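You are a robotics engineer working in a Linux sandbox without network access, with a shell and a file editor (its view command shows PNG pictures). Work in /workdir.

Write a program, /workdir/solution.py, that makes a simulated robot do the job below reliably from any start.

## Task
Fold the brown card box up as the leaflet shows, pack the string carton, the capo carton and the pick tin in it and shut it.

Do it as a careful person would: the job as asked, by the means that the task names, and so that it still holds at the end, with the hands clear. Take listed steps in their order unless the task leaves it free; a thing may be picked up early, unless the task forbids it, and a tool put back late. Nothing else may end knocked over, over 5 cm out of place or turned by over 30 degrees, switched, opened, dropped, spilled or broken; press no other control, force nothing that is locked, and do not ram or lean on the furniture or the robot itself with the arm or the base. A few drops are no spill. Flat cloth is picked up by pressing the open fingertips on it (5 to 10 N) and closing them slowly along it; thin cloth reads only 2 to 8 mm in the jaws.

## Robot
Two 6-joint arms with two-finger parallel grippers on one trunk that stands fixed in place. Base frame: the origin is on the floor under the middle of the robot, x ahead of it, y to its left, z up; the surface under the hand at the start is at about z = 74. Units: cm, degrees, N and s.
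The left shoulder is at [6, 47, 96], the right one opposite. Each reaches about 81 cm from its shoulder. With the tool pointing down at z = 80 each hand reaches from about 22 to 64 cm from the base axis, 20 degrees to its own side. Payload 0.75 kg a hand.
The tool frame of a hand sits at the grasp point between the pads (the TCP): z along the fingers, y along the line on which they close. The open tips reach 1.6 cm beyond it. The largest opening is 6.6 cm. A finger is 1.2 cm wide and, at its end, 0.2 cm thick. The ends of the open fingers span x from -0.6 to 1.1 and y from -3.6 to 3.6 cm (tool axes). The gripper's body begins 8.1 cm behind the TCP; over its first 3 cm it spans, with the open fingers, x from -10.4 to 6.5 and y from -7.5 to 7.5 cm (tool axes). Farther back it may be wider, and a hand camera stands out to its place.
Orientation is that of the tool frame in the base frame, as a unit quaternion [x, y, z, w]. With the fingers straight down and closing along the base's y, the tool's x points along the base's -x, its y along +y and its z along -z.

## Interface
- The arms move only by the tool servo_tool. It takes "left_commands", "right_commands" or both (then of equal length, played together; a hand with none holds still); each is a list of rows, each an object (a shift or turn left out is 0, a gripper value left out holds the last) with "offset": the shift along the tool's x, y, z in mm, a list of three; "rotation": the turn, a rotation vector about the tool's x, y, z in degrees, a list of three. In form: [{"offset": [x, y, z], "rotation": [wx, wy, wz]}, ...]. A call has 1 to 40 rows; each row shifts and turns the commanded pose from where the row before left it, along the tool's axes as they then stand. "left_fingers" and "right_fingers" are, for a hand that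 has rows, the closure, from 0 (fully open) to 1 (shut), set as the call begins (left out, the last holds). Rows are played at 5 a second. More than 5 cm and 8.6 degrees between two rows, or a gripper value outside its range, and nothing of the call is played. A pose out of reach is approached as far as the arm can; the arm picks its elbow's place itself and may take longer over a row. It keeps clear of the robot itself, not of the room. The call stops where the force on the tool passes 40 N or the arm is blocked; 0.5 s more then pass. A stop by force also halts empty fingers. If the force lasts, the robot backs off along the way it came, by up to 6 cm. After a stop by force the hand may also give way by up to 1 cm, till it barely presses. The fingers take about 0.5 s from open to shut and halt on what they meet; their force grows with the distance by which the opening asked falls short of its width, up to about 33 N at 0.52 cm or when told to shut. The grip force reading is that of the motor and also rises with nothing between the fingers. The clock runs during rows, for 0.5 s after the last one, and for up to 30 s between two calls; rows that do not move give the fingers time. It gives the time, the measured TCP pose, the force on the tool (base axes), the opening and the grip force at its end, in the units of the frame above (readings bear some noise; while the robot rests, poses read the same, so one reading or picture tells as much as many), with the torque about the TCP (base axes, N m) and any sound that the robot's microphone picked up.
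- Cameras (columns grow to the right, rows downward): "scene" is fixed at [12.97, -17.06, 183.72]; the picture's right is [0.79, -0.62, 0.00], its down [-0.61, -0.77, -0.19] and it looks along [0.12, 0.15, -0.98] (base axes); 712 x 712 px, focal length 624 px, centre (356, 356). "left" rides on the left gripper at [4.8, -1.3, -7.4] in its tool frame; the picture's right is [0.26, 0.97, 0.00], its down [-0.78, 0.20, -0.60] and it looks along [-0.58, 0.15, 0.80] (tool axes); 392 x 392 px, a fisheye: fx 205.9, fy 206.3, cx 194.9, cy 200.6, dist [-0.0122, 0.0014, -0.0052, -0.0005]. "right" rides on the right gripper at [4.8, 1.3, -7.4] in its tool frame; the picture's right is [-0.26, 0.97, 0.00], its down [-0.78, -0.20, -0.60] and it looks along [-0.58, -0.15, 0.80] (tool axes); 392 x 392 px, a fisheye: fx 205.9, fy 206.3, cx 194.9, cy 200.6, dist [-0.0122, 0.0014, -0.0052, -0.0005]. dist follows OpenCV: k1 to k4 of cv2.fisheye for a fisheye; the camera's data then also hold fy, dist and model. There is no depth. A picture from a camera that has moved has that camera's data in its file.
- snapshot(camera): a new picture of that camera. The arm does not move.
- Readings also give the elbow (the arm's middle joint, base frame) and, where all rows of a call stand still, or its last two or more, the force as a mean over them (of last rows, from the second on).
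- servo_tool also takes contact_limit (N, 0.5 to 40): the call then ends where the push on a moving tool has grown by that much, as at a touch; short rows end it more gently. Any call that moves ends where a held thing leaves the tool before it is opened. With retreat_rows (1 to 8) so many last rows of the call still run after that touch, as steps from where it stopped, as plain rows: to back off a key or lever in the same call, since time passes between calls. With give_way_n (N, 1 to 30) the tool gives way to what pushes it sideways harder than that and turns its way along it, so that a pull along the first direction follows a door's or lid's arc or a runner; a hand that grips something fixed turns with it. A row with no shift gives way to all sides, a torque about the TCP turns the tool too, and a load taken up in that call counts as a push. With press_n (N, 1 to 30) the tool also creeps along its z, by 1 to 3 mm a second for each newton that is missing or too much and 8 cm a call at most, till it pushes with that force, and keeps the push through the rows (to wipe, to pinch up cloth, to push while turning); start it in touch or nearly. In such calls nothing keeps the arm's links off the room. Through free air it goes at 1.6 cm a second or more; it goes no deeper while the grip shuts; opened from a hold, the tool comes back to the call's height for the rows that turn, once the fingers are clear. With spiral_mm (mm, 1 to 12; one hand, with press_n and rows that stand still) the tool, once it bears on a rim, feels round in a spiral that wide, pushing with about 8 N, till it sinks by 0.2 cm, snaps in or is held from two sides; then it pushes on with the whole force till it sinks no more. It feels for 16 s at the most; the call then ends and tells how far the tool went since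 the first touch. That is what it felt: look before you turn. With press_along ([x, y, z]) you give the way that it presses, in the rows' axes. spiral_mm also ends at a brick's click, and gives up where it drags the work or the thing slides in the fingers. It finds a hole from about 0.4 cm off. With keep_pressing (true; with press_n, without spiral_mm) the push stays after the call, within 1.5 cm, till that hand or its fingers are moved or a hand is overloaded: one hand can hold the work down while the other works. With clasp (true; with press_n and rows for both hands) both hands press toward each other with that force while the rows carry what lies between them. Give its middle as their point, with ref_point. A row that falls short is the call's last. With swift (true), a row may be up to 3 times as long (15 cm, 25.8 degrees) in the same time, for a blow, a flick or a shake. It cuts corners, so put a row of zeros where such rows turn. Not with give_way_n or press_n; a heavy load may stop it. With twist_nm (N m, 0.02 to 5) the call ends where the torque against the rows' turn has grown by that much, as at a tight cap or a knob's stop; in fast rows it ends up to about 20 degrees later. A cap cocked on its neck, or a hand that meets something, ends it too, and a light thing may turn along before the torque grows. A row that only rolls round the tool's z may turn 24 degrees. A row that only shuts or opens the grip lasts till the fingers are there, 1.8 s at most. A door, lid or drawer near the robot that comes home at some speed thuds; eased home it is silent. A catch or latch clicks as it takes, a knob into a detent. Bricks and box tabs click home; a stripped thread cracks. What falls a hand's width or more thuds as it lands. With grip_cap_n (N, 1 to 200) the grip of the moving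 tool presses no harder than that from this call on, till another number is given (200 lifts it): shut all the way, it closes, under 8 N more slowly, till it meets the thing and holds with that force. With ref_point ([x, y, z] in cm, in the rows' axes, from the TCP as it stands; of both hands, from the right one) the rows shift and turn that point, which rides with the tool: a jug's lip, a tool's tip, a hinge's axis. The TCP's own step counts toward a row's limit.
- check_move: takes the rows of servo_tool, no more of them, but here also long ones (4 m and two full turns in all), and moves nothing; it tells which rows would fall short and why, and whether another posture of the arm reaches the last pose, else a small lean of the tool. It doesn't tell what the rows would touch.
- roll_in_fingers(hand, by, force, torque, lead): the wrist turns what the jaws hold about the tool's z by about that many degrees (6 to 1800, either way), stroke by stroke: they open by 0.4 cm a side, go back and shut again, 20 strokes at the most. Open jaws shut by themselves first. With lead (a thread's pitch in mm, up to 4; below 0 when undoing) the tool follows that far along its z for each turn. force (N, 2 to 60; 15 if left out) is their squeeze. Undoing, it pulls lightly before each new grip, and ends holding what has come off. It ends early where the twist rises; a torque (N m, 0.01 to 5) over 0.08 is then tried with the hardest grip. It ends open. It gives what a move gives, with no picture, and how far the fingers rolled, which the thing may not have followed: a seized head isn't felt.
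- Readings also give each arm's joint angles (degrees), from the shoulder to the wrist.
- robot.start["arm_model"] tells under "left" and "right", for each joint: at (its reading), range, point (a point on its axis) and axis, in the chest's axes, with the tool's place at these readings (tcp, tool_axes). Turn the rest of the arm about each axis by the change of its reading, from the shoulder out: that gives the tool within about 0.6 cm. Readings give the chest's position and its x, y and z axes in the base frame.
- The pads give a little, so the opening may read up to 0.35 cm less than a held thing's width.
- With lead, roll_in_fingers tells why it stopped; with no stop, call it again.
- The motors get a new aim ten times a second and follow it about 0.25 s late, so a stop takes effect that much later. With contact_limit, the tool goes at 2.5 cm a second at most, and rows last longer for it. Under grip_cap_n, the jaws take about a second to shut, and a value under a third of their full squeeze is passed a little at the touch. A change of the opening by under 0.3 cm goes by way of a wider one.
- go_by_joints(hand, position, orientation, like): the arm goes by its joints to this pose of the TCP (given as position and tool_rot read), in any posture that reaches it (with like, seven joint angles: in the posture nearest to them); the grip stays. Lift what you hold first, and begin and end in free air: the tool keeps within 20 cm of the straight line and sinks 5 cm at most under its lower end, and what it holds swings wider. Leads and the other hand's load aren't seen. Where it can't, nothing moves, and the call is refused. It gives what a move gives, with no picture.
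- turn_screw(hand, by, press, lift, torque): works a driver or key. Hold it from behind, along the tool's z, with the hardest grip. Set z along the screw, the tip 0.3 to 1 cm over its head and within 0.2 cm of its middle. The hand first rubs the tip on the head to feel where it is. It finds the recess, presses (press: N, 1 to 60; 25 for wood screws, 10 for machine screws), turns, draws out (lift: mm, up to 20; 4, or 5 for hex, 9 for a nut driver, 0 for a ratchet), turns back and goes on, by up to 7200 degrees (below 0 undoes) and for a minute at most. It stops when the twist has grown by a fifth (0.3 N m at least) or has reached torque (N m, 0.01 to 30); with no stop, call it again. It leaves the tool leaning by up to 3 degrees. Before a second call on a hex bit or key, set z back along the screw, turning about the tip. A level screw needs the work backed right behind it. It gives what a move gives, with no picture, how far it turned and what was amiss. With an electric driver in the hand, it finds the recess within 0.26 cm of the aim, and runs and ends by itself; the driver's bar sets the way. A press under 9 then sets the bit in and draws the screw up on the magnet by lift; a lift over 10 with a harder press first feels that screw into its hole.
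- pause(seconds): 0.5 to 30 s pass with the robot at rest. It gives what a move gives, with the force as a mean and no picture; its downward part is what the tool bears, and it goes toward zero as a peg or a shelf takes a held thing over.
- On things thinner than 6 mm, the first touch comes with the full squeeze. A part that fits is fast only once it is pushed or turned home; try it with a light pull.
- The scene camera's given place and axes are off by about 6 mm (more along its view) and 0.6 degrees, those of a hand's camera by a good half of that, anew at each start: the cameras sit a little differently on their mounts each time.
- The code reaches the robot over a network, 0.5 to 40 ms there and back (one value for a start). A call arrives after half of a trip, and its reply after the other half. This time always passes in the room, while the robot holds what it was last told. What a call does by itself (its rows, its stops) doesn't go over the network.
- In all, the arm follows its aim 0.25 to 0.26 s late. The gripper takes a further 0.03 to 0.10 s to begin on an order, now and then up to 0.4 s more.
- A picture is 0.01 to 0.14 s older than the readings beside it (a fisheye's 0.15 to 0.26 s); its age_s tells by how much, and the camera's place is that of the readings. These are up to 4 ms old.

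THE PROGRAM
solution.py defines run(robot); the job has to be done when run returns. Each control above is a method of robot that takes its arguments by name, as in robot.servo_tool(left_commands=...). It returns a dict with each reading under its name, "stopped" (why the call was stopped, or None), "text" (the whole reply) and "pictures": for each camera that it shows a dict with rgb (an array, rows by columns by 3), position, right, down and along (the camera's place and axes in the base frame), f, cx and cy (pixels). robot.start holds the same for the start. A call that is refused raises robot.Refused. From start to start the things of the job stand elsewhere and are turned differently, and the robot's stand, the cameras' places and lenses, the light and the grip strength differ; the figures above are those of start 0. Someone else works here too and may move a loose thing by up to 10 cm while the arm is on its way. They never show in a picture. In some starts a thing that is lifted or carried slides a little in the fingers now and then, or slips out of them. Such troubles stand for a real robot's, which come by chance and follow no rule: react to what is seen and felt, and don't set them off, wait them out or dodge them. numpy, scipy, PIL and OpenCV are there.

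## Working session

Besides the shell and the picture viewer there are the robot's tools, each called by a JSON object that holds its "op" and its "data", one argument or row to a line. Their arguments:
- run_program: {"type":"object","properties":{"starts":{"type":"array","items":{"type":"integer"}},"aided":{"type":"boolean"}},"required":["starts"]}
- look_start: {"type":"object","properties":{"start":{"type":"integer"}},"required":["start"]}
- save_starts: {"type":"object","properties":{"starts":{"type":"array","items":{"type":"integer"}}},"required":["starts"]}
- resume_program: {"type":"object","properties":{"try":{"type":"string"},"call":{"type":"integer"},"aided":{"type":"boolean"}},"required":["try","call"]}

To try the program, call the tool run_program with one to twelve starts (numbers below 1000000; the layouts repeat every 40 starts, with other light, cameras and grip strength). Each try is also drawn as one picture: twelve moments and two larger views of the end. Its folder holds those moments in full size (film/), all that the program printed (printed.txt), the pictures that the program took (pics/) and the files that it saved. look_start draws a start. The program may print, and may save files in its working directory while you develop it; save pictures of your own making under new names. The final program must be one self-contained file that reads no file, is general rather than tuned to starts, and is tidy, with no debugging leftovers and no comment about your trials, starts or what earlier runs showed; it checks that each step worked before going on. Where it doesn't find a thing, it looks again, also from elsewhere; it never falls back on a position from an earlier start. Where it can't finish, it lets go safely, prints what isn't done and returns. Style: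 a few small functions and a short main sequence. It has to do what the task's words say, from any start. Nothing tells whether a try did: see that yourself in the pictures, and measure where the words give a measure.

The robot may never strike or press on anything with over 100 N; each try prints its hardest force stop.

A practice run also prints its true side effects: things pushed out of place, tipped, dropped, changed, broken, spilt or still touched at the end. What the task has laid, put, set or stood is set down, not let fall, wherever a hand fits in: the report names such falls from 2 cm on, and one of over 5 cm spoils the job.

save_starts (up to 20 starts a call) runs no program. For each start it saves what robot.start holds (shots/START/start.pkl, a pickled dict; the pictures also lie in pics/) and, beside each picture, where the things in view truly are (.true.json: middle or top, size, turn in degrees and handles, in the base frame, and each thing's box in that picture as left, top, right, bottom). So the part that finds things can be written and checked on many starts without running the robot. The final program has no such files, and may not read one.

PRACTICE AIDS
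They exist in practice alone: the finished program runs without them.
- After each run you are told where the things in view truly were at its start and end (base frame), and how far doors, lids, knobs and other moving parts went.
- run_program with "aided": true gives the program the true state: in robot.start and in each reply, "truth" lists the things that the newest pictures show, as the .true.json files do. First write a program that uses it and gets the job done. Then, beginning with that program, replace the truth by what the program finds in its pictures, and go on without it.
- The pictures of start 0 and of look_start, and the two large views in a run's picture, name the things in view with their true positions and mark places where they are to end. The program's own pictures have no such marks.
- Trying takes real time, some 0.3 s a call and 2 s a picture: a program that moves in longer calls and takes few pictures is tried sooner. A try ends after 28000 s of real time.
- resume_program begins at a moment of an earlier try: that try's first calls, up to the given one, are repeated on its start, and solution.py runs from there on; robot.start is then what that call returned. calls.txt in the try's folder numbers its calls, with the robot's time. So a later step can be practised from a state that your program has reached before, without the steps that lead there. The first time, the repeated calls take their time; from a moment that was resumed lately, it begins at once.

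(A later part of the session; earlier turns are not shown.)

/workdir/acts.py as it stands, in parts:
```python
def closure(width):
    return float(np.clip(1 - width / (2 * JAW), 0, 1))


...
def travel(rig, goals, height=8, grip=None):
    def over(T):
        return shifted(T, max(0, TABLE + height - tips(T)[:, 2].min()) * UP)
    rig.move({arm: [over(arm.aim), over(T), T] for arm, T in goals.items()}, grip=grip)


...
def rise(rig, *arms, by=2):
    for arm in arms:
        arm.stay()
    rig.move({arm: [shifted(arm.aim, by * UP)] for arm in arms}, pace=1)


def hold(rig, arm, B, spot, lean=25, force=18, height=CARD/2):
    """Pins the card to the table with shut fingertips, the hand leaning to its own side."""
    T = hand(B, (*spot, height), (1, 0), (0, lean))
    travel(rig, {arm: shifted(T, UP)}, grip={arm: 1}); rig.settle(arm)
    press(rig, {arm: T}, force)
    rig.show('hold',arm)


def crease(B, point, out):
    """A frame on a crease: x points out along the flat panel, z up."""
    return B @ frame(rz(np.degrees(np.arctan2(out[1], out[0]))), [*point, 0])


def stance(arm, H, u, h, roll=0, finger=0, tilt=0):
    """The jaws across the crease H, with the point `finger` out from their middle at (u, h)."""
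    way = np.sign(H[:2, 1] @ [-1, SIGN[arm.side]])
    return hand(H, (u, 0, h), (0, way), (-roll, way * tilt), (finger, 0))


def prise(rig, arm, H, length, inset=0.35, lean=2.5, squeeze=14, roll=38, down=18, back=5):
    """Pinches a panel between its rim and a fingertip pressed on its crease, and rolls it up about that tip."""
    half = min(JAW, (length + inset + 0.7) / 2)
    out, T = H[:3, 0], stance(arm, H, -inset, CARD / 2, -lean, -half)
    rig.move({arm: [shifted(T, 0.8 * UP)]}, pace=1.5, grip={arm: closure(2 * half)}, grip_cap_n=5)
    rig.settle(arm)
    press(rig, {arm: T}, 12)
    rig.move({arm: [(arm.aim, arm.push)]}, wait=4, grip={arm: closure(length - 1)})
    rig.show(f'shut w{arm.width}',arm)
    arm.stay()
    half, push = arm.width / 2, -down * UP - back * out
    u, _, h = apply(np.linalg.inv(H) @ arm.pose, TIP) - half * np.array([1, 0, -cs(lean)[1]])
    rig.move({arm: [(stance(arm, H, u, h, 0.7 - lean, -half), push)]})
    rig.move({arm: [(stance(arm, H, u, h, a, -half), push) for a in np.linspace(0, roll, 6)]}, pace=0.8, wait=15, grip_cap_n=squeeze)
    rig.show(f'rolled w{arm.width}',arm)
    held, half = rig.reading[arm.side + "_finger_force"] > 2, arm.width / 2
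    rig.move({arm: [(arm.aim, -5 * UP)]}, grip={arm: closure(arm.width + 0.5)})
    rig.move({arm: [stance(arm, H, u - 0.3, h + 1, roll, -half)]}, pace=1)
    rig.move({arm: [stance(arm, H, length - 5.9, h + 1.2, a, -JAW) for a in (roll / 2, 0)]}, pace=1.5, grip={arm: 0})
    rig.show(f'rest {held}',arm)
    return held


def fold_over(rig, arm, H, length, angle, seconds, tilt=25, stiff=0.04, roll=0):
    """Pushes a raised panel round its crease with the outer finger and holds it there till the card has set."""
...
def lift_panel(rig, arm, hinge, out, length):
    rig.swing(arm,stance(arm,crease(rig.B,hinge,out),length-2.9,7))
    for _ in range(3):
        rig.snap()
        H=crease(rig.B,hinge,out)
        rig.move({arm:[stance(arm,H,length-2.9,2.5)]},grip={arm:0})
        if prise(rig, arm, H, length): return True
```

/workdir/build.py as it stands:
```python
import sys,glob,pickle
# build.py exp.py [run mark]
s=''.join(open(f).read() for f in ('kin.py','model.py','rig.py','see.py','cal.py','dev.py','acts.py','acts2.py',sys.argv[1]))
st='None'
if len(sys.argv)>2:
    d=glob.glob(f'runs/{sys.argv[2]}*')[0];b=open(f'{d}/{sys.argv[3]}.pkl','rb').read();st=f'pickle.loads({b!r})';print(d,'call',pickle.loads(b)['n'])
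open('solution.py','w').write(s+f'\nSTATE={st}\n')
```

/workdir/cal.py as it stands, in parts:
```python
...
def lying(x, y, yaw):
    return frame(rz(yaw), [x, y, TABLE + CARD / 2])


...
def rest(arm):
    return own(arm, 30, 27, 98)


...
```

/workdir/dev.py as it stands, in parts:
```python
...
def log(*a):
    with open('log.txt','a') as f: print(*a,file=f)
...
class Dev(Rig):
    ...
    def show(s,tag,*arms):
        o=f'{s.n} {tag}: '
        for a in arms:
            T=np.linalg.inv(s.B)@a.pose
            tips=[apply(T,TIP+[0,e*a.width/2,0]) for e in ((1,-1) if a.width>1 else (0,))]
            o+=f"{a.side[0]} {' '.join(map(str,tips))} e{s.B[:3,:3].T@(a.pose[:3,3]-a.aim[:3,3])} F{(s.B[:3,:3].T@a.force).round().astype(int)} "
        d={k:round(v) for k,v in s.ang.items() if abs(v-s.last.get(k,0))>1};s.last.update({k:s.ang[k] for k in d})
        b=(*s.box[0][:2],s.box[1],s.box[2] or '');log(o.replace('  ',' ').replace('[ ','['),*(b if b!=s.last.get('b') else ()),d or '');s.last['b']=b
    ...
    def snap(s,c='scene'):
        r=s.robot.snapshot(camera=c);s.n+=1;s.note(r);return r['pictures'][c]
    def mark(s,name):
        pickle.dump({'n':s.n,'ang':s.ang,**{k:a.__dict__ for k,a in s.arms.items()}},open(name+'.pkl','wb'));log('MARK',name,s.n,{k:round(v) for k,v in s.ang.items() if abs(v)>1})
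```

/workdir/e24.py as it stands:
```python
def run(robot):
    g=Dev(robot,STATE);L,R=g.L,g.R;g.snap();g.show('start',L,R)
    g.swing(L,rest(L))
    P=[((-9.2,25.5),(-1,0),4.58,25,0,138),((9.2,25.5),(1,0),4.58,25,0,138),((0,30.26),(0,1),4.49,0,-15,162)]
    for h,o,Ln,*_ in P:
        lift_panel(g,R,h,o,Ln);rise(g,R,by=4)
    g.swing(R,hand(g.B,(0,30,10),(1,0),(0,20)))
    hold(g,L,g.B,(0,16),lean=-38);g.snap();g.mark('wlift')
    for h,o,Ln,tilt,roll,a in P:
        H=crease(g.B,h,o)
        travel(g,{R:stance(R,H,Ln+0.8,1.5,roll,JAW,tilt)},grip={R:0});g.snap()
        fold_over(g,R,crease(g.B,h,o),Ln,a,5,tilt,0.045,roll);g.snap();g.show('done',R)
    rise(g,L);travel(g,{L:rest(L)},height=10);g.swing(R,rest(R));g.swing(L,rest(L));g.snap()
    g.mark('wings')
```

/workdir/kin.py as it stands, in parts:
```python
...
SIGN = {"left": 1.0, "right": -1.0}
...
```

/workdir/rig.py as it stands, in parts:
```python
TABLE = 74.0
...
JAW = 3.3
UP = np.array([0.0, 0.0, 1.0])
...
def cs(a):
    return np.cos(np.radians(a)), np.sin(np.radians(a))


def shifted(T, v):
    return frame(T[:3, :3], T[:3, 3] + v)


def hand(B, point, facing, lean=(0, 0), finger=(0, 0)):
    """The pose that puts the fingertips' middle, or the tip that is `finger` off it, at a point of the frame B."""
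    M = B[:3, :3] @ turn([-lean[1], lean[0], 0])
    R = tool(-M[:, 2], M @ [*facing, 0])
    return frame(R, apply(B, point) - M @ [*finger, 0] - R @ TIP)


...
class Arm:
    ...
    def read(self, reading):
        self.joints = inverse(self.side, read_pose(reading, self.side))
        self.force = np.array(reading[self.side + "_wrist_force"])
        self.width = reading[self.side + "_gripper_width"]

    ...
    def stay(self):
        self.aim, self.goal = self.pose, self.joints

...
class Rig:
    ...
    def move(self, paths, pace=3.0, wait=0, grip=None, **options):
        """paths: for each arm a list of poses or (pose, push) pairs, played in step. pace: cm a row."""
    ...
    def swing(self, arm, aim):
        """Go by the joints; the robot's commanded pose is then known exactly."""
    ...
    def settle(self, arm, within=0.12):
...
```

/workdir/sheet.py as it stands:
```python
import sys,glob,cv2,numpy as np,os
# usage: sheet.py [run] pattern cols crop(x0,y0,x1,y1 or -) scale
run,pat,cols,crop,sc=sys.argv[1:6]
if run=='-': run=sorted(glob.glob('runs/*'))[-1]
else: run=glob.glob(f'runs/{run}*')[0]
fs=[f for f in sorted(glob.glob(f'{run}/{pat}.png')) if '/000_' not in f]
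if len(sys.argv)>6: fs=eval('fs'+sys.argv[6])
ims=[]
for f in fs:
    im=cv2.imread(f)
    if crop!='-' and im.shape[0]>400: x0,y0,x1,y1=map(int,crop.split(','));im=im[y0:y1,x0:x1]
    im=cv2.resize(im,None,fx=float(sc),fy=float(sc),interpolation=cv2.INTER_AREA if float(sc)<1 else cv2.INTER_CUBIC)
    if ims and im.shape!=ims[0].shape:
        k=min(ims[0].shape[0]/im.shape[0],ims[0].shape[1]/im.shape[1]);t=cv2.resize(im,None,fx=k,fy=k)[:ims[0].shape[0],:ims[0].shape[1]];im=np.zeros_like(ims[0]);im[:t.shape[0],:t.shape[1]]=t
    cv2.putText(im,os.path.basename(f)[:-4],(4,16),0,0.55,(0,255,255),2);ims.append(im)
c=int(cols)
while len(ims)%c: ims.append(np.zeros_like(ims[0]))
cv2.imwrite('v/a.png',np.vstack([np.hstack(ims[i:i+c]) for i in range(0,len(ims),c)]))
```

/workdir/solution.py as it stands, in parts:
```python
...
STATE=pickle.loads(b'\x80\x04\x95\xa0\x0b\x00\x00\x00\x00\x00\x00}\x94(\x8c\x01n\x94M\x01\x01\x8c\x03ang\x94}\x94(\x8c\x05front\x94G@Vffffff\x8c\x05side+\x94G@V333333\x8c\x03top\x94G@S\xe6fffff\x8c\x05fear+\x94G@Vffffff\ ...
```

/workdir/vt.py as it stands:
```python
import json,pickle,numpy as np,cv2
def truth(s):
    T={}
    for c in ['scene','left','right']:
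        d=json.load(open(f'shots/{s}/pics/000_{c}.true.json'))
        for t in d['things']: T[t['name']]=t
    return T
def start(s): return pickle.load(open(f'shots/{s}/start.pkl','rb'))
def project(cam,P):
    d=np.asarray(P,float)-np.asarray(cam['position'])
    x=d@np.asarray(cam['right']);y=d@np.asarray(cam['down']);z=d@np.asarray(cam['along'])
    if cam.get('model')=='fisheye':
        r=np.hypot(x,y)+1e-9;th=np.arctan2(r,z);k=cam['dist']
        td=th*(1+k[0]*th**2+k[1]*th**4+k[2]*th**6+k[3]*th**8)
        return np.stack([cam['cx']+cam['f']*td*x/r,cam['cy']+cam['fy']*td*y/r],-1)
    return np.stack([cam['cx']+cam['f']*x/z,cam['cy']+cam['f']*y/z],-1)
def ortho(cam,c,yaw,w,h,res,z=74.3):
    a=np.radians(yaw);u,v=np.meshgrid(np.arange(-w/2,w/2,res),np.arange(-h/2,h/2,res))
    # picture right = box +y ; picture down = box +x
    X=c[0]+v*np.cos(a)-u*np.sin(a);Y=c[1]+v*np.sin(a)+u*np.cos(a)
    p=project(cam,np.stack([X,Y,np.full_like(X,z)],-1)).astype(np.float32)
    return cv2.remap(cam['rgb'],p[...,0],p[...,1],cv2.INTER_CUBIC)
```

{"op": "resume_program", "data": {
  "try": "039_start32",
  "call": 257,
  "aided": true
}}

```text
start 32: the program crashed; ended at 531 s after 31 calls; force stops 0; side effects: none; picture: runs/040_start32/film.png
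truly, at the start (base frame, cm): brown card box middle [35.5, 6.3, 74.1], turned 168.0 degrees; string carton middle [36.6, -40.9, 74.8], turned -72.0 degrees; brown card box inside top [35.5, 6.1, 74.3], turned 168.0 degrees; capo carton middle [50.9, -27.3, 74.8], turned -43.0 degrees; pick tin middle [30.6, 34.7, 74.8], turned -61.0 degrees; brown card box front wall middle [37.8, 17.4, 74.1], turned to -0.0 degrees (shut 90.0, open 0.0); brown card box right side middle [23.5, 8.8, 74.1], turned to 0.0 degrees (shut 90.0, open 0.0); brown card box wall top middle [38.4, 20.3, 74.1], turned to -0.0 degrees (shut 90.0, open 0.0); brown card box right front ear middle [25.8, 19.8, 74.1], turned to -0.0 degrees (shut 90.0, open 0.0); brown card box back wall middle [33.2, -4.8, 74.1], turned to -0.0 degrees (shut 90.0, open 0.0); brown card box left side middle [47.6, 3.8, 74.1], turned to 0.0 degrees (shut 90.0, open 0.0); brown card box inner wall middle [39.0, 23.2, 74.1], turned to -0.0 degrees (shut 90.0, open 0.0); brown card box lid middle [31.0, -15.4, 74.1], turned to 0.0 degrees (shut 90.0, open 0.0); brown card box left front ear middle [49.8, 14.8, 74.1], turned to -0.0 degrees (shut 90.0, open 0.0); brown card box right lid wing middle [19.9, -13.5, 74.1], turned to 0.0 degrees (shut 90.0, open 0.0); brown card box right back ear middle [21.2, -2.3, 74.1], turned to 0.0 degrees (shut 90.0, open 0.0)
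truly, at the end (base frame, cm): brown card box middle [38.5, 3.2, 74.2], turned 165.0 degrees; string carton middle [36.6, -40.9, 74.8], turned -72.0 degrees; brown card box inside top [38.4, 3.0, 74.3], turned 165.0 degrees; capo carton middle [51.3, -27.8, 74.8], turned -42.0 degrees; pick tin middle [30.6, 34.7, 74.8], turned -61.0 degrees; brown card box left lid wing middle [43.3, -21.4, 74.9], turned to 21.9 degrees (shut 90.0, open 0.0); brown card box lid middle [32.7, -18.2, 74.1], turned to 0.0 degrees (shut 90.0, open 0.0); brown card box lid flap middle [30.0, -28.2, 74.2], turned to 0.3 degrees (shut 90.0, open 0.0); brown card box left back ear middle [42.8, -6.6, 76.9], turned to 89.7 degrees (shut 90.0, open 0.0); brown card box back wall middle [35.5, -7.7, 74.2], turned to -0.0 degrees (shut 90.0, open 0.0); brown card box right lid wing middle [21.7, -15.6, 74.2], turned to 0.3 degrees (shut 90.0, open 0.0); brown card box right back ear middle [29.7, -3.1, 76.9], turned to 89.9 degrees (shut 90.0, open 0.0); brown card box left side middle [47.8, 0.7, 76.8], turned to 88.7 degrees (shut 90.0, open 0.0); brown card box right front ear middle [34.1, 13.0, 76.9], turned to 89.6 degrees (shut 90.0, open 0.0); brown card box wall top middle [40.6, 11.3, 79.5], turned to 79.1 degrees (shut 90.0, open 0.0); leaflet middle [70.8, -12.5, 87.3], turned -93.0 degrees
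truly, parts that move: brown card box front wall turns from 90 (shut) to 0 (open) degrees: -0 at the start, -0 to 90.7 on the way, 89.6 at the end; brown card box right side turns from 90 (shut) to 0 (open) degrees: 0 at the start, 0 to 88.8 on the way, 88.8 at the end; brown card box wall top turns from 90 (shut) to 0 (open) degrees: -0 at the start, -0 to 80.2 on the way, 79.1 at the end; brown card box right front ear turns from 90 (shut) to 0 (open) degrees: -0 at the start, -0 to 95.3 on the way, 89.6 at the end; brown card box back wall turns from 90 (shut) to 0 (open) degrees: -0 at the start, -1.7 to 0.2 on the way, -0 at the end; brown card box left side turns from 90 (shut) to 0 (open) degrees: 0 at the start, 0 to 88.7 on the way, 88.7 at the end; brown card box inner wall turns from 90 (shut) to 0 (open) degrees: -0 at the start, -0 to 111 on the way, 100 at the end; brown card box lid turns from 90 (shut) to 0 (open) degrees: 0 at the start, -0.6 to 0 on the way, 0 at the end
Traceback (most recent call last):
  File "solution.py", line 653, in run
    lift_panel(g,R,h,o,Ln);rise(g,R,by=4)
    ~~~~~~~~~~^^^^^^^^^^^^
  File "solution.py", line 598, in lift_panel
    rig.swing(arm,stance(arm,crease(rig.B,hinge,out),length-2.9,7))
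    ~~~~~~~~~^^^^^^^^^^^^^^^^^^^^^^^^^^^^^^^^^^^^^^^^^^^^^^^^^^^^^^
  File "solution.py", line 291, in swing
    self.take(self.robot.go_by_joints(hand=arm.side, position=list(command[:3, 3]),
              ~~~~~~~~~~~~~~~~~~~~~~~^^^^^^^^^^^^^^^^^^^^^^^^^^^^^^^^^^^^^^^^^^^^^^
Refused: it found no way there; nothing moved
```

```bash
cd /workdir && ./L
```

```text
258 start: l [0.28 -1.15 11.89] [0.32 1.84 11.9 ] e[0.3  0.35 -0.1 ] F[6 -6 -1] r [1.48 31.12 23.86] e[-0.14 -0.4  0. ] F[-4 -6 1]  38.5 3.4 167.0  {'front': 90, 'side+': 89, 'top': 79, 'fear+': 90, 'side-': 89, 'inner':
269 shut w4.78: r [-8.74 25.2  0.1 ] [-13.51 25.22 -0.14] e[0.52 -0.11 -0.41] F[3 2 15]  38.6 3.4 167.0  
271 rolled w3.23: r [-9.03 25.  0.21] [-11.59 24.93  2.18] e[0.72 -0.22 -0.35] F[-2 -4 18]  38.6 3.2 166.0  {'wing-': 7}
274 rest False: r [-8.75 25.18 1.22] [-15.35 24.99  1.27] e[-0.13 0.13 -0.04] F[5 4 2]  38.5 3.2 166.0  
281 shut w5.55: r [-8.75 25.59 0.09] [-14.29 25.63 -0.18] e[-0.03 -0.05 -0.05] F[0 2 17]  38.6 3.2 166.0  
283 rolled w4.05: r [-9.45 25.38 0.31] [-12.66 25.39  2.78] e[0.43 0.01 -0.23] F[-3 -2 21]  38.5 3.2 165.0  {'wing-': 47}
286 rest True: r [-8.25 25.56 1.48] [-14.81 25.46  1.49] e[-0.06 0.13 0.21] F[4 4 3]  {'wing-': 22}
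```

```bash
cd /workdir && python3 - <<'E'
s=open('acts.py').read()
s=s.replace("inset=0.35, lean=2.5,","inset=0.35,").replace("    out, T = H[:3, 0], stance(arm, H, -inset","    lean = np.degrees(0.31 / (length + inset))\n    out, T = H[:3, 0], stance(arm, H, -inset")
s=s.replace("grip_cap_n=5)","grip_cap_n=8)").replace("wait=4, grip={arm: closure(length - 1)}","wait=6, grip={arm: closure(length - 1.2)}")
s=s.replace("rig.move({arm: [(stance(arm, H, u, h, 0.7 - lean, -half), push)]})","rig.move({arm: [(arm.aim, push)]})")
s=s.replace("    rig.move({arm: [(stance(arm, H, u, h, a, -half), push) for a in np.linspace(0, roll, 6)]}","    rig.move({arm: [(arm.aim, push)] * 3 + [(stance(arm, H, u, h, a, -half), push) for a in np.linspace(0, roll, 6)]}")
s=s.replace("rig.swing(arm,stance(arm,crease(rig.B,hinge,out),length-2.9,7))","travel(rig,{arm:stance(arm,crease(rig.B,hinge,out),length-2.9,7)})")
open('acts.py','w').write(s)
E
sed -i 's/g.swing(R,hand(g.B,(0,30,10),(1,0),(0,20)))/travel(g,{R:hand(g.B,(0,30,10),(1,0),(0,20))})/' e24.py
python3 build.py e24.py 039 front
```

```text
runs/039_start32 call 257
```

{"op": "resume_program", "data": {
  "try": "039_start32",
  "call": 257,
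  "aided": true
}}

```text
start 32: the program ran to its end; ended at 680 s after 109 calls; force stops 0; side effects: none; picture: runs/041_start32/film.png
truly, at the start (base frame, cm): brown card box middle [35.5, 6.3, 74.1], turned 168.0 degrees; string carton middle [36.6, -40.9, 74.8], turned -72.0 degrees; brown card box inside top [35.5, 6.1, 74.3], turned 168.0 degrees; capo carton middle [50.9, -27.3, 74.8], turned -43.0 degrees; pick tin middle [30.6, 34.7, 74.8], turned -61.0 degrees; brown card box front wall middle [37.8, 17.4, 74.1], turned to -0.0 degrees (shut 90.0, open 0.0); brown card box right side middle [23.5, 8.8, 74.1], turned to 0.0 degrees (shut 90.0, open 0.0); brown card box wall top middle [38.4, 20.3, 74.1], turned to -0.0 degrees (shut 90.0, open 0.0); brown card box right front ear middle [25.8, 19.8, 74.1], turned to -0.0 degrees (shut 90.0, open 0.0); brown card box back wall middle [33.2, -4.8, 74.1], turned to -0.0 degrees (shut 90.0, open 0.0); brown card box left side middle [47.6, 3.8, 74.1], turned to 0.0 degrees (shut 90.0, open 0.0); brown card box inner wall middle [39.0, 23.2, 74.1], turned to -0.0 degrees (shut 90.0, open 0.0); brown card box lid middle [31.0, -15.4, 74.1], turned to 0.0 degrees (shut 90.0, open 0.0); brown card box left front ear middle [49.8, 14.8, 74.1], turned to -0.0 degrees (shut 90.0, open 0.0); brown card box right lid wing middle [19.9, -13.5, 74.1], turned to 0.0 degrees (shut 90.0, open 0.0); brown card box right back ear middle [21.2, -2.3, 74.1], turned to 0.0 degrees (shut 90.0, open 0.0)
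truly, at the end (base frame, cm): brown card box middle [38.6, 3.9, 74.2], turned 166.0 degrees; string carton middle [36.6, -40.9, 74.8], turned -72.0 degrees; brown card box inside top [38.5, 3.7, 74.3], turned 166.0 degrees; capo carton middle [51.5, -27.7, 74.8], turned -42.0 degrees; pick tin middle [30.6, 34.7, 74.8], turned -61.0 degrees; brown card box lid flap middle [31.2, -25.2, 76.3], turned to 97.4 degrees (shut 90.0, open 0.0); brown card box left lid wing middle [42.0, -20.2, 76.2], turned to 87.6 degrees (shut 90.0, open 0.0); brown card box right front ear middle [34.1, 13.6, 76.9], turned to 89.6 degrees (shut 90.0, open 0.0); brown card box lid middle [33.1, -17.6, 74.1], turned to 0.0 degrees (shut 90.0, open 0.0); brown card box wall top middle [40.6, 12.0, 79.5], turned to 79.0 degrees (shut 90.0, open 0.0); brown card box front wall middle [40.7, 12.3, 76.8], turned to 89.6 degrees (shut 90.0, open 0.0); brown card box right lid wing middle [22.1, -15.1, 74.2], turned to 0.3 degrees (shut 90.0, open 0.0); brown card box inner wall middle [40.5, 11.6, 77.0], turned to 100.1 degrees (shut 90.0, open 0.0); brown card box right side middle [29.1, 6.3, 76.8], turned to 88.7 degrees (shut 90.0, open 0.0); brown card box back wall middle [35.8, -7.1, 74.2], turned to -0.0 degrees (shut 90.0, open 0.0); brown card box left back ear middle [43.1, -5.9, 76.9], turned to 89.7 degrees (shut 90.0, open 0.0)
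truly, parts that move: brown card box front wall turns from 90 (shut) to 0 (open) degrees: -0 at the start, -0 to 89.6 on the way, 89.6 at the end; brown card box right side turns from 90 (shut) to 0 (open) degrees: 0 at the start, 0 to 88.8 on the way, 88.7 at the end; brown card box wall top turns from 90 (shut) to 0 (open) degrees: -0 at the start, -0 to 79.1 on the way, 79 at the end; brown card box right front ear turns from 90 (shut) to 0 (open) degrees: -0 at the start, -0 to 89.6 on the way, 89.6 at the end; brown card box back wall turns from 90 (shut) to 0 (open) degrees: -0 at the start, -0.1 to -0 on the way, -0 at the end; brown card box left side turns from 90 (shut) to 0 (open) degrees: 0 at the start, 0 to 88.7 on the way, 88.7 at the end; brown card box inner wall turns from 90 (shut) to 0 (open) degrees: -0 at the start, -0 to 100.1 on the way, 100.1 at the end; brown card box lid turns from 90 (shut) to 0 (open) degrees: 0 at the start, -0.1 to 0.1 on the way, 0 at the end
```

```bash
cd /workdir && ./L
```

```text
258 start: l [0.28 -1.15 11.89] [0.32 1.84 11.9 ] e[0.3  0.35 -0.1 ] F[6 -6 -1] r [1.48 31.12 23.86] e[-0.14 -0.4  0. ] F[-4 -6 1]  38.5 3.4 167.0  {'front': 90, 'side+': 89, 'top': 79, 'fear+': 90, 'side-': 89, 'inner':
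269 shut w4.67: r [-8.91 25.42 0.08] [-13.57 25.49 -0.18] e[-0.14 0.02 -0.05] F[0 1 15]  38.6 3.3 168.0  
271 rolled w4.17: r [-9.37 25.17 0.22] [-12.67 25.21  2.77] e[0.21 -0.13 -0.03] F[-5 -2 20]  38.7 3.3 167.0  {'wing-': 40}
274 rest True: r [-8.41 25.34 1.35] [-14.97 25.24  1.37] e[-0.2  0.06 0.07] F[5 5 2]  38.6 3.3 166.0  {'wing-': 18}
  ! 276 right hand out of reach, approached as far as the arm can: row 10 (row 10: the arm would meet the robot's body; short by 0.4 cm and 0.0 degrees)
  ! 278 right hand out of reach, approached as far as the arm can: row 1 (row 1: the arm would meet the robot's body; short by 3.1 cm and 1.0 degrees)
  ! 279 right hand out of reach, approached as far as the arm can: row 1 (row 1: the arm would meet the robot's body; short by 1.9 cm and 1.0 degrees)
  ! 280 right hand out of reach, approached as far as the arm can: row 1 (row 1: the arm would meet the robot's body; short by 0.5 cm and 0.0 degrees)
282 shut w3.38: r [12.4 25.67 6.88] [9.02 25.69 6.87] e[0.12 0.29 -0.24] F[0 3 2]  
284 rolled w3.38: r [10.91 26.05 7.91] [8.2 26.08 5.89] e[-0.78 0.55 -1.11] F[3 3 2]  
287 rest False: r [14.62 25.31 8.39] [8.05 25.34 8.35] e[0.14 -0.16 0.19] F[-2 -7 -2]  
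  ! 289 right hand out of reach, approached as far as the arm can: row 1 (row 1: the arm would meet the robot's body; short by 3.3 cm and 1.0 degrees)
  ! 290 right hand out of reach, approached as far as the arm can: row 1 (row 1: the arm would meet the robot's body; short by 1.9 cm and 1.0 degrees)
  ! 291 right hand out of reach, approached as far as the arm can: row 1 (row 1: the arm would meet the robot's body; short by 0.5 cm and 0.0 degrees)
293 shut w3.38: r [13.  25.44 8.04] [9.62 25.45 8.06] e[0.05 0.12 -0.11] F[-1 -1 1]  
295 rolled w3.38: r [11.32 26.01 9.36] [8.61 26.03 7.34] e[-0.95 0.5 -0.84] F[3 3 1]  
298 rest False: r [14.59 25.24 9.75] [8.01 25.2  9.73] e[0.12 -0.26 0.39] F[-2 -6 -2]  
  ! 300 right hand out of reach, approached as far as the arm can: row 1 (row 1: the arm would meet the robot's body; short by 0.7 cm and 0.0 degrees)
  ! 301 right hand out of reach, approached as far as the arm can: row 1 (row 1: the arm would meet the robot's body; short by 1.9 cm and 1.0 degrees)
  ! 302 right hand out of reach, approached as far as the arm can: row 1 (row 1: the arm would meet the robot's body; short by 0.5 cm and 0.0 degrees)
  ! 303 right hand out of reach, approached as far as the arm can: row 2 (row 2: the arm would meet the robot's body; short by 0.3 cm and 0.0 degrees)
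304 shut w3.41: r [12.94 25.49 7.53] [9.53 25.47 7.54] e[0.02 0.13 -0.14] F[0 3 2]  
306 rolled w3.41: r [11.43 26.66 8.1 ] [8.7 26.73 6.05] e[-0.78 1.14 -1.62] F[3 3 3]  
309 rest False: r [14.6 25.78 8.6 ] [8.03 25.76 8.55] e[0.12 0.24 -0.28] F[-2 -6 -3]  
320 shut w4.16: r [0.24 30.43 0.06] [0.28 34.59 -0.18] e[0.05 -0.01 -0.03] F[0 1 18]  38.5 2.9 166.0  
322 rolled w4.13: r [0.16 30.26 0.24] [0.18 33.54 2.75] e[0.2 -0.16 0.15] F[2 8 30]  {'flap': 41}
325 rest True: r [0.08 29.4  1.06] [0.09 35.98 1.1 ] e[0.17 0.14 -0.19] F[-2 -5 -4]  38.6 3.7 166.0  {'flap': 18}
333 hold: l [-0.15 15.94 0.13] e[-0.04 0.09 -0.04] F[7 -8 24]  38.7 3.6 166.0  
MARK wlift 334 {'front': 90, 'side+': 89, 'top': 79, 'fear+': 90, 'side-': 89, 'inner': 100, 'fear-': 90, 'bear+': 90, 'flap': 18, 'wing-': 18, 'bear-': 90}
338 fold 45: r [-6.08 25.66 1.81] [-12.66 25.7  1.87] e[-0.32 0.27 -0.09] F[-6 -2 -5]  38.7 3.5 166.0  {'wing-': 37}
339 fold 90: r [-3.  25.59 3.44] [-9.58 25.65 3.48] e[-0.26 0.21 -0.02] F[-6 -1 -3]  {'wing-': 84}
340 fold 138: r [0.28 25.66 2.02] [-6.3 25.63 2.04] e[0.38 0.22 -0.4 ] F[-4 -1 4]  {'wing-': 146}
341 held: r [0.4 25.72 1.9 ] [-6.18 25.68 1.91] e[0.5  0.28 -0.53] F[-3 -1 4]  {'wing-': 150}
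343 done: r [-4.24 25.33 6.39] [-10.82 25.35  6.43] e[0.  -0.07 -0.07] F[0 0 -4]  {'wing-': 88}
  ! 344 right hand out of reach, approached as far as the arm can: row 8 (row 8: the arm would meet the robot's body; short by 0.7 cm and 0.0 degrees)
  ! wrist right [ 55.7   0.5 143.4  33.9  13.7 -53. ]
  ! 346 right hand out of reach, approached as far as the arm can: row 1 (row 1: the arm would meet the robot's body; short by 1.2 cm and 1.0 degrees)
  ! 347 right hand out of reach, approached as far as the arm can: row 1 (row 1: the arm would meet the robot's body; short by 1.1 cm and 1.0 degrees)
347 fold 45: r [14.2 25.73 7.73] [7.62 25.76 7.73] e[0. 0. 0.] F[-3 -3 -2]  
  ! 348 right hand out of reach, approached as far as the arm can: row 1 (row 1: the arm would meet the robot's body; short by 1.0 cm and 0.0 degrees)
348 fold 90: r [14.2 25.73 7.73] [7.62 25.76 7.73] e[0. 0. 0.] F[-2 -3 -1]  
  ! wrist right [  40.2   16.8  137.    68.2   13.4 -102. ]
349 fold 138: r [6.21 25.79 2.12] [-0.37 25.84 2.14] e[-0.48 0.3 -0.3 ] F[3 4 1]  
  ! wrist right [  40.1   16.8  136.9   68.1   13.5 -102. ]
350 held: r [6.11 25.73 2.13] [-0.47 25.8  2.16] e[-0.57 0.26 -0.28] F[3 2 2]  
352 done: r [10.93 25.47 6.44] [4.35 25.46 6.41] e[0.09 -0.04 -0.05] F[-1 1 -4]  
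356 fold 45: r [-0.03 27.33 3.33] [0.02 33.7  1.66] e[-0.01 0.34 -0.22] F[-1 5 -5]  {'flap': 34}
357 fold 90: r [-0.04 24.  4.92] [-0.01 30.36 3.23] e[-0.02 -0.03 -0.16] F[2 9 2]  {'flap': 88}
358 fold 162: r [-0.04 20.67 2.68] [-0.04 27.01 0.95] e[-0.04 -0.04 -0.22] F[0 3 6]  {'flap': 165}
359 held: r [0.03 20.63 2.6 ] [-0.01 26.99 0.89] e[0.01 -0.08 -0.29] F[0 4 6]  {'flap': 166}
361 done: r [0.27 25.51 8.03] [0.25 31.88 6.34] e[0.26 -0.02 -0.06] F[0 0 -5]  {'flap': 97}
MARK wings 366 {'front': 90, 'side+': 89, 'top': 79, 'fear+': 90, 'side-': 89, 'inner': 100, 'fear-': 90, 'bear+': 90, 'flap': 97, 'wing-': 88, 'bear-': 90}
```

```bash
cd /workdir
python3 - <<'E'
from vt import *
for s in range(40):
    T=truth(s);o=f'{s:2d} '
    b=T['brown card box'];o+=f"box {b['centre'][0]:.0f},{b['centre'][1]:.0f},{b['yaw']%360:.0f} |"
    for n in ('string carton','capo carton','pick tin'):
        if n in T:
            c=T[n]['centre'];r=min(np.hypot(c[0]-6,c[1]-e*47) for e in (1,-1));o+=f" {c[0]:3.0f},{c[1]:3.0f},{T[n]['yaw']:4.0f} r{r:.0f}{'*' if r>57 else ' '}|"
        else: o+='        -        |'
    if 'leaflet' in T:
        l=T['leaflet'];o+=f" leaf {l['centre'][0]:.0f},{l['centre'][1]:.0f},{l['yaw']:.0f}"
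    print(o,[k for k in T if not k.startswith('brown') and k not in('string carton','capo carton','pick tin','leaflet')])
E
```

```text
 0 box 39,9,173 |  43,-36, 113 r39 |  39,-47,-163 r33 |  27, 33,-159 r25 | []
 1 box 42,3,157 |  35,-42, 155 r30 |  63,-30, -77 r60*|  44, 36, -19 r40 | []
 2 box 44,-2,190 |  67,-39, 163 r61*|  38,-46, -89 r32 |  48, 29,   5 r46 | []
 3 box 44,6,160 |  38,-42,-175 r32 |  56,-35,-117 r52 |  35, 37,  98 r31 | []
 4 box 42,8,169 |  51,-34,-110 r47 |  67,-21, -67 r66*|  33, 36, 122 r29 | []
 5 box 34,4,158 |  34,-38, -65 r29 |  48,-43,-146 r42 |  25, 46, 103 r19 | []
 6 box 32,-3,163 |  37,-53, -68 r31 |  46,-34, -98 r42 |  26, 22,  95 r32 | []
 7 box 36,4,170 |  35,-40,  84 r30 |  53,-31,  44 r50 |  37, 47,-154 r31 | []
 8 box 30,13,196 |  48,-28, -93 r46 |  59,-16,  81 r61*|  31, 44, 113 r25 | []
 9 box 39,4,165 |  39,-42, 120 r33 |  51,-30, 107 r48 |  46, 32, 162 r43 | []
10 box 34,17,179 |  38,-41, -39 r32 |  45,-22,  28 r46 |  25, 45,  32 r19 | []
11 box 42,5,179 |  41,-38,  -4 r36 |  53,-52,-153 r47 |  37, 37,  78 r32 | []
12 box 31,1,215 |  29,-37, -26 r25 |  45,-50, 178 r39 |  32, 29, -16 r31 | []
13 box 34,1,178 |  34,-49, 157 r28 |  60,-41,-138 r55 |  40, 28, 102 r39 | leaf 61,-5,-93 []
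14 box 36,-6,348 |  46,-42,  -5 r40 |  45,-32, 171 r41 |  24, 38, 167 r21 | []
15 box 31,12,175 |  31,-48, 170 r25 |  42,-28,  50 r40 |  34, 46,  54 r28 | []
16 box 45,5,168 |  37,-42,  23 r32 |  52,-40, 154 r46 |  48, 36, -82 r44 | []
17 box 33,-3,166 |  30,-47,-138 r24 |  50,-31, -31 r47 |  29, 29, -76 r30 | []
18 box 28,2,183 |  27,-51,-141 r21 |  48,-31,  41 r45 |  36, 32, 112 r33 | []
19 box 31,19,189 |  36,-24,  55 r38 |  50,-24, 177 r50 |  40, 52,   9 r34 | leaf 61,8,-94 []
20 box 44,-0,174 |  28,-39, 154 r23 |  45,-47, -65 r39 |  44, 38, -92 r39 | []
21 box 40,17,164 |  38,-33, -96 r35 |  52,-17,  -3 r55 |  42, 44, 119 r36 | []
22 box 36,-4,143 |  40,-42, -69 r35 |  55,-22, 167 r55 |  36, 33,-113 r33 | []
23 box 46,8,155 |  53,-42, 162 r47 |  54,-24,  53 r53 |  70, 40,  73 r64*| []
24 box 42,11,163 |  46,-46,  69 r40 |  25,-45,  77 r19 |  36, 43, 127 r30 | []
25 box 34,3,357 |  33,-28, -39 r33 |  52,-24,-113 r52 |  30, 44, 123 r24 | []
26 box 30,-6,204 |  23,-53, 131 r18 |  29,-43, 178 r23 |  36, 20, -72 r40 | []
27 box 48,10,146 |  52,-26,-103 r50 |  52,-37, -44 r47 |  42, 40,  -3 r36 | []
28 box 38,9,143 |  46,-31,-127 r43 |  51,-20,-134 r53 |  40, 38, 106 r35 | []
29 box 38,22,163 |  54,-20, -81 r55 |  52, -8, 165 r60*|  54, 45, -24 r48 | []
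30 box 32,2,174 |  30,-41,  41 r25 |  46,-42, 105 r40 |  25, 31, -95 r25 | leaf 65,-12,-88 []
31 box 37,19,199 |  37,-28, 122 r37 |  56,-34, -76 r51 |  48, 48,  33 r42 | []
32 box 36,6,168 |  37,-41, -72 r31 |  51,-27, -43 r49 |  31, 35, -61 r28 | []
33 box 43,6,142 |  42,-32, 144 r40 |  33,-40, -98 r28 |  51, 42, -78 r46 | []
34 box 46,1,158 |  45,-37,  16 r40 |  38,-52,  73 r32 |  36, 36,  34 r32 | []
35 box 32,-0,180 |  32,-48, -94 r26 |  52,-35,  79 r48 |  48, 25,  96 r48 | []
36 box 32,3,194 |  60,-33, 167 r56 |  42,-39,  48 r37 |  32, 32, 147 r30 | []
37 box 41,8,183 |  31,-30, -60 r30 |  47,-39, 175 r42 |  56, 34, -53 r52 | []
38 box 43,-4,160 |  36,-46,  26 r30 |  61,-34,-148 r57 |  56, 42, -23 r50 | []
39 box 37,0,199 |  24,-56,-105 r20 |  36,-48, 103 r30 |  27, 27,-103 r29 | []
```

```bash
cd /workdir && cat >> acts2.py <<'E'

def carry_box(g,L,goal):
    B=g.B;G=hand(B,(0,-8.32,2.5),(1,0))
    travel(g,{L:shifted(G,4*UP)},grip={L:closure(3.5)});g.settle(L)
    g.move({L:[G]},pace=1.5);g.move({L:[G]},grip={L:1},grip_cap_n=20,wait=5);g.show(f'grip {L.width}',L)
    L.stay();g.move({L:[shifted(goal@np.linalg.inv(B)@L.aim,0.1*UP)]},pace=1);g.settle(L)
    g.move({L:[L.aim]},grip={L:closure(3)},wait=3);rise(g,L,by=5);g.snap();g.show('carried',L)

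def pack(g,arm,name,spot,facing):
    g.snap();t=g.things[name];log(t)
    y=t['yaw']+90*(name=='pick tin')*0
    own_f=(SIGN[arm.side]*y-90)%180+90 if name!='pick tin' else 180
    T=hand(np.eye(4),(*t['centre'][:2],TABLE+0.35),cs(SIGN[arm.side]*own_f))
    travel(g,{arm:shifted(T,3*UP)},grip={arm:0});g.settle(arm);g.move({arm:[T]},pace=1.5)
    g.move({arm:[T]},grip={arm:1},grip_cap_n=15,wait=5);w=arm.width;g.show(f'grip {w}',arm)
    U=hand(g.B,(*spot,0.14+0.4),facing)
    travel(g,{arm:shifted(U,7*UP)},height=9);g.settle(arm);g.move({arm:[U]},pace=1.2,wait=2);g.show(f'down {arm.width}',arm)
    g.move({arm:[U]},grip={arm:closure(w+0.7)},wait=3);rise(g,arm,by=8);g.snap();log(np.linalg.inv(g.B)@[*g.things[name]['centre'],1],g.things[name]['yaw'])
E
cat > e25.py <<'E'
def run(robot):
    g=Dev(robot,STATE);L,R=g.L,g.R;g.snap();g.show('start',L,R)
    carry_box(g,L,lying(39,10,180));travel(g,{L:rest(L)})
    h,o,Ln,tilt,roll,a=((9.2,25.5),(1,0),4.58,25,0,125)
    lift_panel(g,R,h,o,Ln);rise(g,R,by=4)
    travel(g,{R:hand(g.B,(4,30,10),(0,1),(0,20))})
    hold(g,L,g.B,(0,16),lean=-38);g.snap()
    H=crease(g.B,h,o)
    travel(g,{R:stance(R,H,Ln+0.8,1.5,roll,JAW,tilt)},grip={R:0});g.snap()
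    fold_over(g,R,crease(g.B,h,o),Ln,a,5,tilt,0.03,roll);g.snap();g.show('done',R)
    rise(g,L);travel(g,{R:rest(R)})
    carry_box(g,L,lying(35,2,180));travel(g,{L:rest(L)})
    pack(g,R,'string carton',(-3.3,3.0),(1,0))
    pack(g,R,'capo carton',(-3.3,-3.1),(1,0));travel(g,{R:rest(R)})
    pack(g,L,'pick tin',(5,0),(1,0));travel(g,{L:rest(L)})
    g.swing(R,rest(R));g.swing(L,rest(L));g.snap()
    g.mark('packed')
E
python3 build.py e25.py 041 wings
```

```text
runs/041_start32 call 366
```

{"op": "resume_program", "data": {
  "try": "041_start32",
  "call": 366,
  "aided": true
}}

```text
start 32: the program ran to its end; ended at 847 s after 99 calls; force stops 0; side effects: none; picture: runs/042_start32/film.png
truly, at the start (base frame, cm): brown card box middle [35.5, 6.3, 74.1], turned 168.0 degrees; string carton middle [36.6, -40.9, 74.8], turned -72.0 degrees; brown card box inside top [35.5, 6.1, 74.3], turned 168.0 degrees; capo carton middle [50.9, -27.3, 74.8], turned -43.0 degrees; pick tin middle [30.6, 34.7, 74.8], turned -61.0 degrees; brown card box front wall middle [37.8, 17.4, 74.1], turned to -0.0 degrees (shut 90.0, open 0.0); brown card box right side middle [23.5, 8.8, 74.1], turned to 0.0 degrees (shut 90.0, open 0.0); brown card box wall top middle [38.4, 20.3, 74.1], turned to -0.0 degrees (shut 90.0, open 0.0); brown card box right front ear middle [25.8, 19.8, 74.1], turned to -0.0 degrees (shut 90.0, open 0.0); brown card box back wall middle [33.2, -4.8, 74.1], turned to -0.0 degrees (shut 90.0, open 0.0); brown card box left side middle [47.6, 3.8, 74.1], turned to 0.0 degrees (shut 90.0, open 0.0); brown card box inner wall middle [39.0, 23.2, 74.1], turned to -0.0 degrees (shut 90.0, open 0.0); brown card box lid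 middle [31.0, -15.4, 74.1], turned to 0.0 degrees (shut 90.0, open 0.0); brown card box left front ear middle [49.8, 14.8, 74.1], turned to -0.0 degrees (shut 90.0, open 0.0); brown card box right lid wing middle [19.9, -13.5, 74.1], turned to 0.0 degrees (shut 90.0, open 0.0); brown card box right back ear middle [21.2, -2.3, 74.1], turned to 0.0 degrees (shut 90.0, open 0.0)
truly, at the end (base frame, cm): brown card box middle [35.0, 2.1, 74.1], turned -180.0 degrees; string carton middle [38.2, -0.9, 75.1], turned 0.0 degrees; brown card box inside top [35.0, 1.9, 74.3], turned -180.0 degrees; capo carton middle [37.9, 3.9, 75.1], turned 0.0 degrees; pick tin middle [30.2, 1.8, 75.1], turned -61.0 degrees; brown card box lid flap middle [35.0, -27.9, 76.3], turned to 96.6 degrees (shut 90.0, open 0.0); brown card box right lid wing middle [25.0, -20.4, 76.1], turned to 68.4 degrees (shut 90.0, open 0.0); brown card box lid middle [35.0, -20.1, 74.2], turned to -0.0 degrees (shut 90.0, open 0.0); brown card box wall top middle [35.0, 10.4, 79.5], turned to 77.0 degrees (shut 90.0, open 0.0); brown card box left lid wing middle [44.3, -20.4, 76.2], turned to 87.8 degrees (shut 90.0, open 0.0); brown card box right front ear middle [28.2, 10.4, 76.9], turned to 89.6 degrees (shut 90.0, open 0.0); brown card box front wall middle [35.0, 10.7, 76.8], turned to 89.6 degrees (shut 90.0, open 0.0); brown card box inner wall middle [35.0, 10.0, 77.0], turned to 102.1 degrees (shut 90.0, open 0.0); brown card box right back ear middle [28.2, -6.3, 76.9], turned to 89.6 degrees (shut 90.0, open 0.0); brown card box back wall middle [35.0, -9.3, 74.1], turned to 0.0 degrees (shut 90.0, open 0.0); brown card box left back ear middle [41.8, -6.4, 76.9], turned to 87.8 degrees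 (shut 90.0, open 0.0)
truly, parts that move: brown card box front wall turns from 90 (shut) to 0 (open) degrees: -0 at the start, -0 to 89.7 on the way, 89.6 at the end; brown card box right side turns from 90 (shut) to 0 (open) degrees: 0 at the start, 0 to 88.8 on the way, 88.7 at the end; brown card box wall top turns from 90 (shut) to 0 (open) degrees: -0 at the start, -0 to 79.1 on the way, 77 at the end; brown card box right front ear turns from 90 (shut) to 0 (open) degrees: -0 at the start, -0 to 89.6 on the way, 89.6 at the end; brown card box back wall turns from 90 (shut) to 0 (open) degrees: -0 at the start, -0.1 to 0.1 on the way, 0 at the end; brown card box left side turns from 90 (shut) to 0 (open) degrees: 0 at the start, 0 to 88.7 on the way, 88.7 at the end; brown card box inner wall turns from 90 (shut) to 0 (open) degrees: -0 at the start, -0 to 102.4 on the way, 102.1 at the end; brown card box lid turns from 90 (shut) to 0 (open) degrees: 0 at the start, -0.1 to 0.2 on the way, -0 at the end
```

```bash
cd /workdir && ./L; python3 sheet.py - 'pics/*scene' 1 - 1.2 '[-1:]'
```

```text
367 start: l [14.27 -20.25 23.97] e[0.09 0.07 0.11] F[5 -3 -2] r [1.43 28.85 23.54] [-0.17 35.24 23.57] e[-0.17 0.04 -0.31] F[0 0 -3]  38.7 3.8 166.0  {'front': 90, 'side+': 89, 'top': 79, 'fear+': 90, 'side-': 89, 'inne
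370 grip 0.84: l [-0.13 -8.46 2.54] e[-0.08 0.07 0.04] F[-2 0 6]  38.6 3.6 166.0  {'inner': 102}
374 carried: l [-0.08 -10.12  7.42] [-0.1 -7.14 7.42] e[-0.08 -0.06 -0.15] F[0 1 -5]  39.0 9.6 180.0  {'top': 78}
384 shut w4.19: r [13.56 25.77 -0.15] [9.37 25.72 0.1 ] e[0.26 0.01 -0.03] F[3 2 20]  38.8 9.5 179.0  
386 rolled w4.16: r [12.46 25.81 2.79] [9.18 25.75 0.24] e[-0.2  0.18 0.12] F[9 5 26]  {'wing+': 41}
389 rest True: r [14.33 25.59 1.24] [7.73 25.53 1.22] e[0.24 -0.07 -0.08] F[-4 -5 -5]  38.9 9.6 179.0  {'wing+': 18}
396 hold: l [0.2 15.88 0.12] e[-0.05 0.07 -0.07] F[9 -9 25]  39.0 9.4 179.0  
401 fold 45: r [13.1 25.3 1.8] [6.5 25.2  1.73] e[0.72 -0.16 -0.16] F[4 0 -4]  39.0 9.3 179.0  {'wing+': 34}
402 fold 90: r [10.11 24.97 3.55] [3.51 25.  3.54] e[0.38 -0.35 0.07] F[10 4 3]  39.1 9.3 180.0  {'wing+': 82}
403 fold 125: r [8.01 25.  3.14] [1.41 25.05 3.14] e[0.3 -0.32 0.21] F[7 1 5]  {'wing+': 116}
404 held: r [7.85 25.  3.06] [1.25 25.07 3.06] e[0.14 -0.32 0.13] F[6 2 5]  {'wing+': 119}
406 done: r [11.18 25.35 6.6 ] [4.58 25.45 6.61] e[-0.05 0.08 0.12] F[0 0 -5]  {'wing+': 68}
412 grip 0.85: l [0.08 -8.46 2.37] e[0.09 -0.24 -0.13] F[2 -1 5]  39.0 9.8 180.0  
417 carried: l [0.33 -9.93 7.4 ] [0.3 -6.98 7.37] e[0.16 0.1 -0.01] F[0 0 -5]  35.0 2.1 -180.0  
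{'name': 'string carton', 'centre': [36.6, -40.9, 74.8], 'size': [9.5, 5.0, 1.7], 'yaw': -72.0, 'tilt': 0, 'foot_top_z': [74.0, 75.7]}
425 grip 4.9: r [-3.72 42.44 0.02] [0.96 43.9  0.04] e[0.22 0.16 -0.18] F[0 0 5]  
430 down 4.9: r [-3.39 0.51 0.52] [-3.4  5.41 0.55] e[-0.1 -0.05 -0.01] F[4 6 1]  
[-3.2   3.    0.96  1.  ] 0.0
{'name': 'capo carton', 'centre': [51.5, -27.7, 74.8], 'size': [8.5, 4.0, 1.7], 'yaw': -42.0, 'tilt': 0, 'foot_top_z': [74.0, 75.7]}
440 grip 3.94: r [-17.57 28.21  0.5 ] [-14.94 31.15  0.51] e[0.24 -0.12 0.29] F[2 0 4]  {'bear-': 88}
  ! 445 right hand out of reach, approached as far as the arm can: row 4 (row 4: joint 2 at its end (1 is at the shoulder); short by 1.1 cm and 0.0 degrees)
445 down 3.94: r [-2.75 -3.93 4.43] [-2.74 0.01 4.46] e[0. 0. 0.] F[5 10 7]  
  ! 446 right hand out of reach, approached as far as the arm can: row 1 (row 1: joint 2 at its end (1 is at the shoulder); short by 0.9 cm and 0.0 degrees)
[-2.9  -1.8   0.96  1.  ] 0.0
{'name': 'pick tin', 'centre': [30.6, 34.7, 74.8], 'size': [5.2, 5.2, 1.7], 'yaw': -61.0, 'tilt': 0, 'foot_top_z': [74.0, 75.7]}
454 grip 5.07: l [4.48 -35.33  0.26] [4.46 -30.26  0.26] e[0.07 -0.2  0.05] F[-2 1 7]  
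458 down 5.07: l [4.8 -2.42 0.51] [4.82 2.65 0.53] e[-0.18 0.11 -0.02] F[0 1 6]  
[4.8  0.3  0.96 1.  ] -61.0
MARK packed 465 {'front': 90, 'side+': 89, 'top': 77, 'fear+': 90, 'side-': 89, 'inner': 102, 'fear-': 90, 'wing+': 68, 'bear+': 90, 'flap': 97, 'wing-': 88, 'bear-': 88}
```

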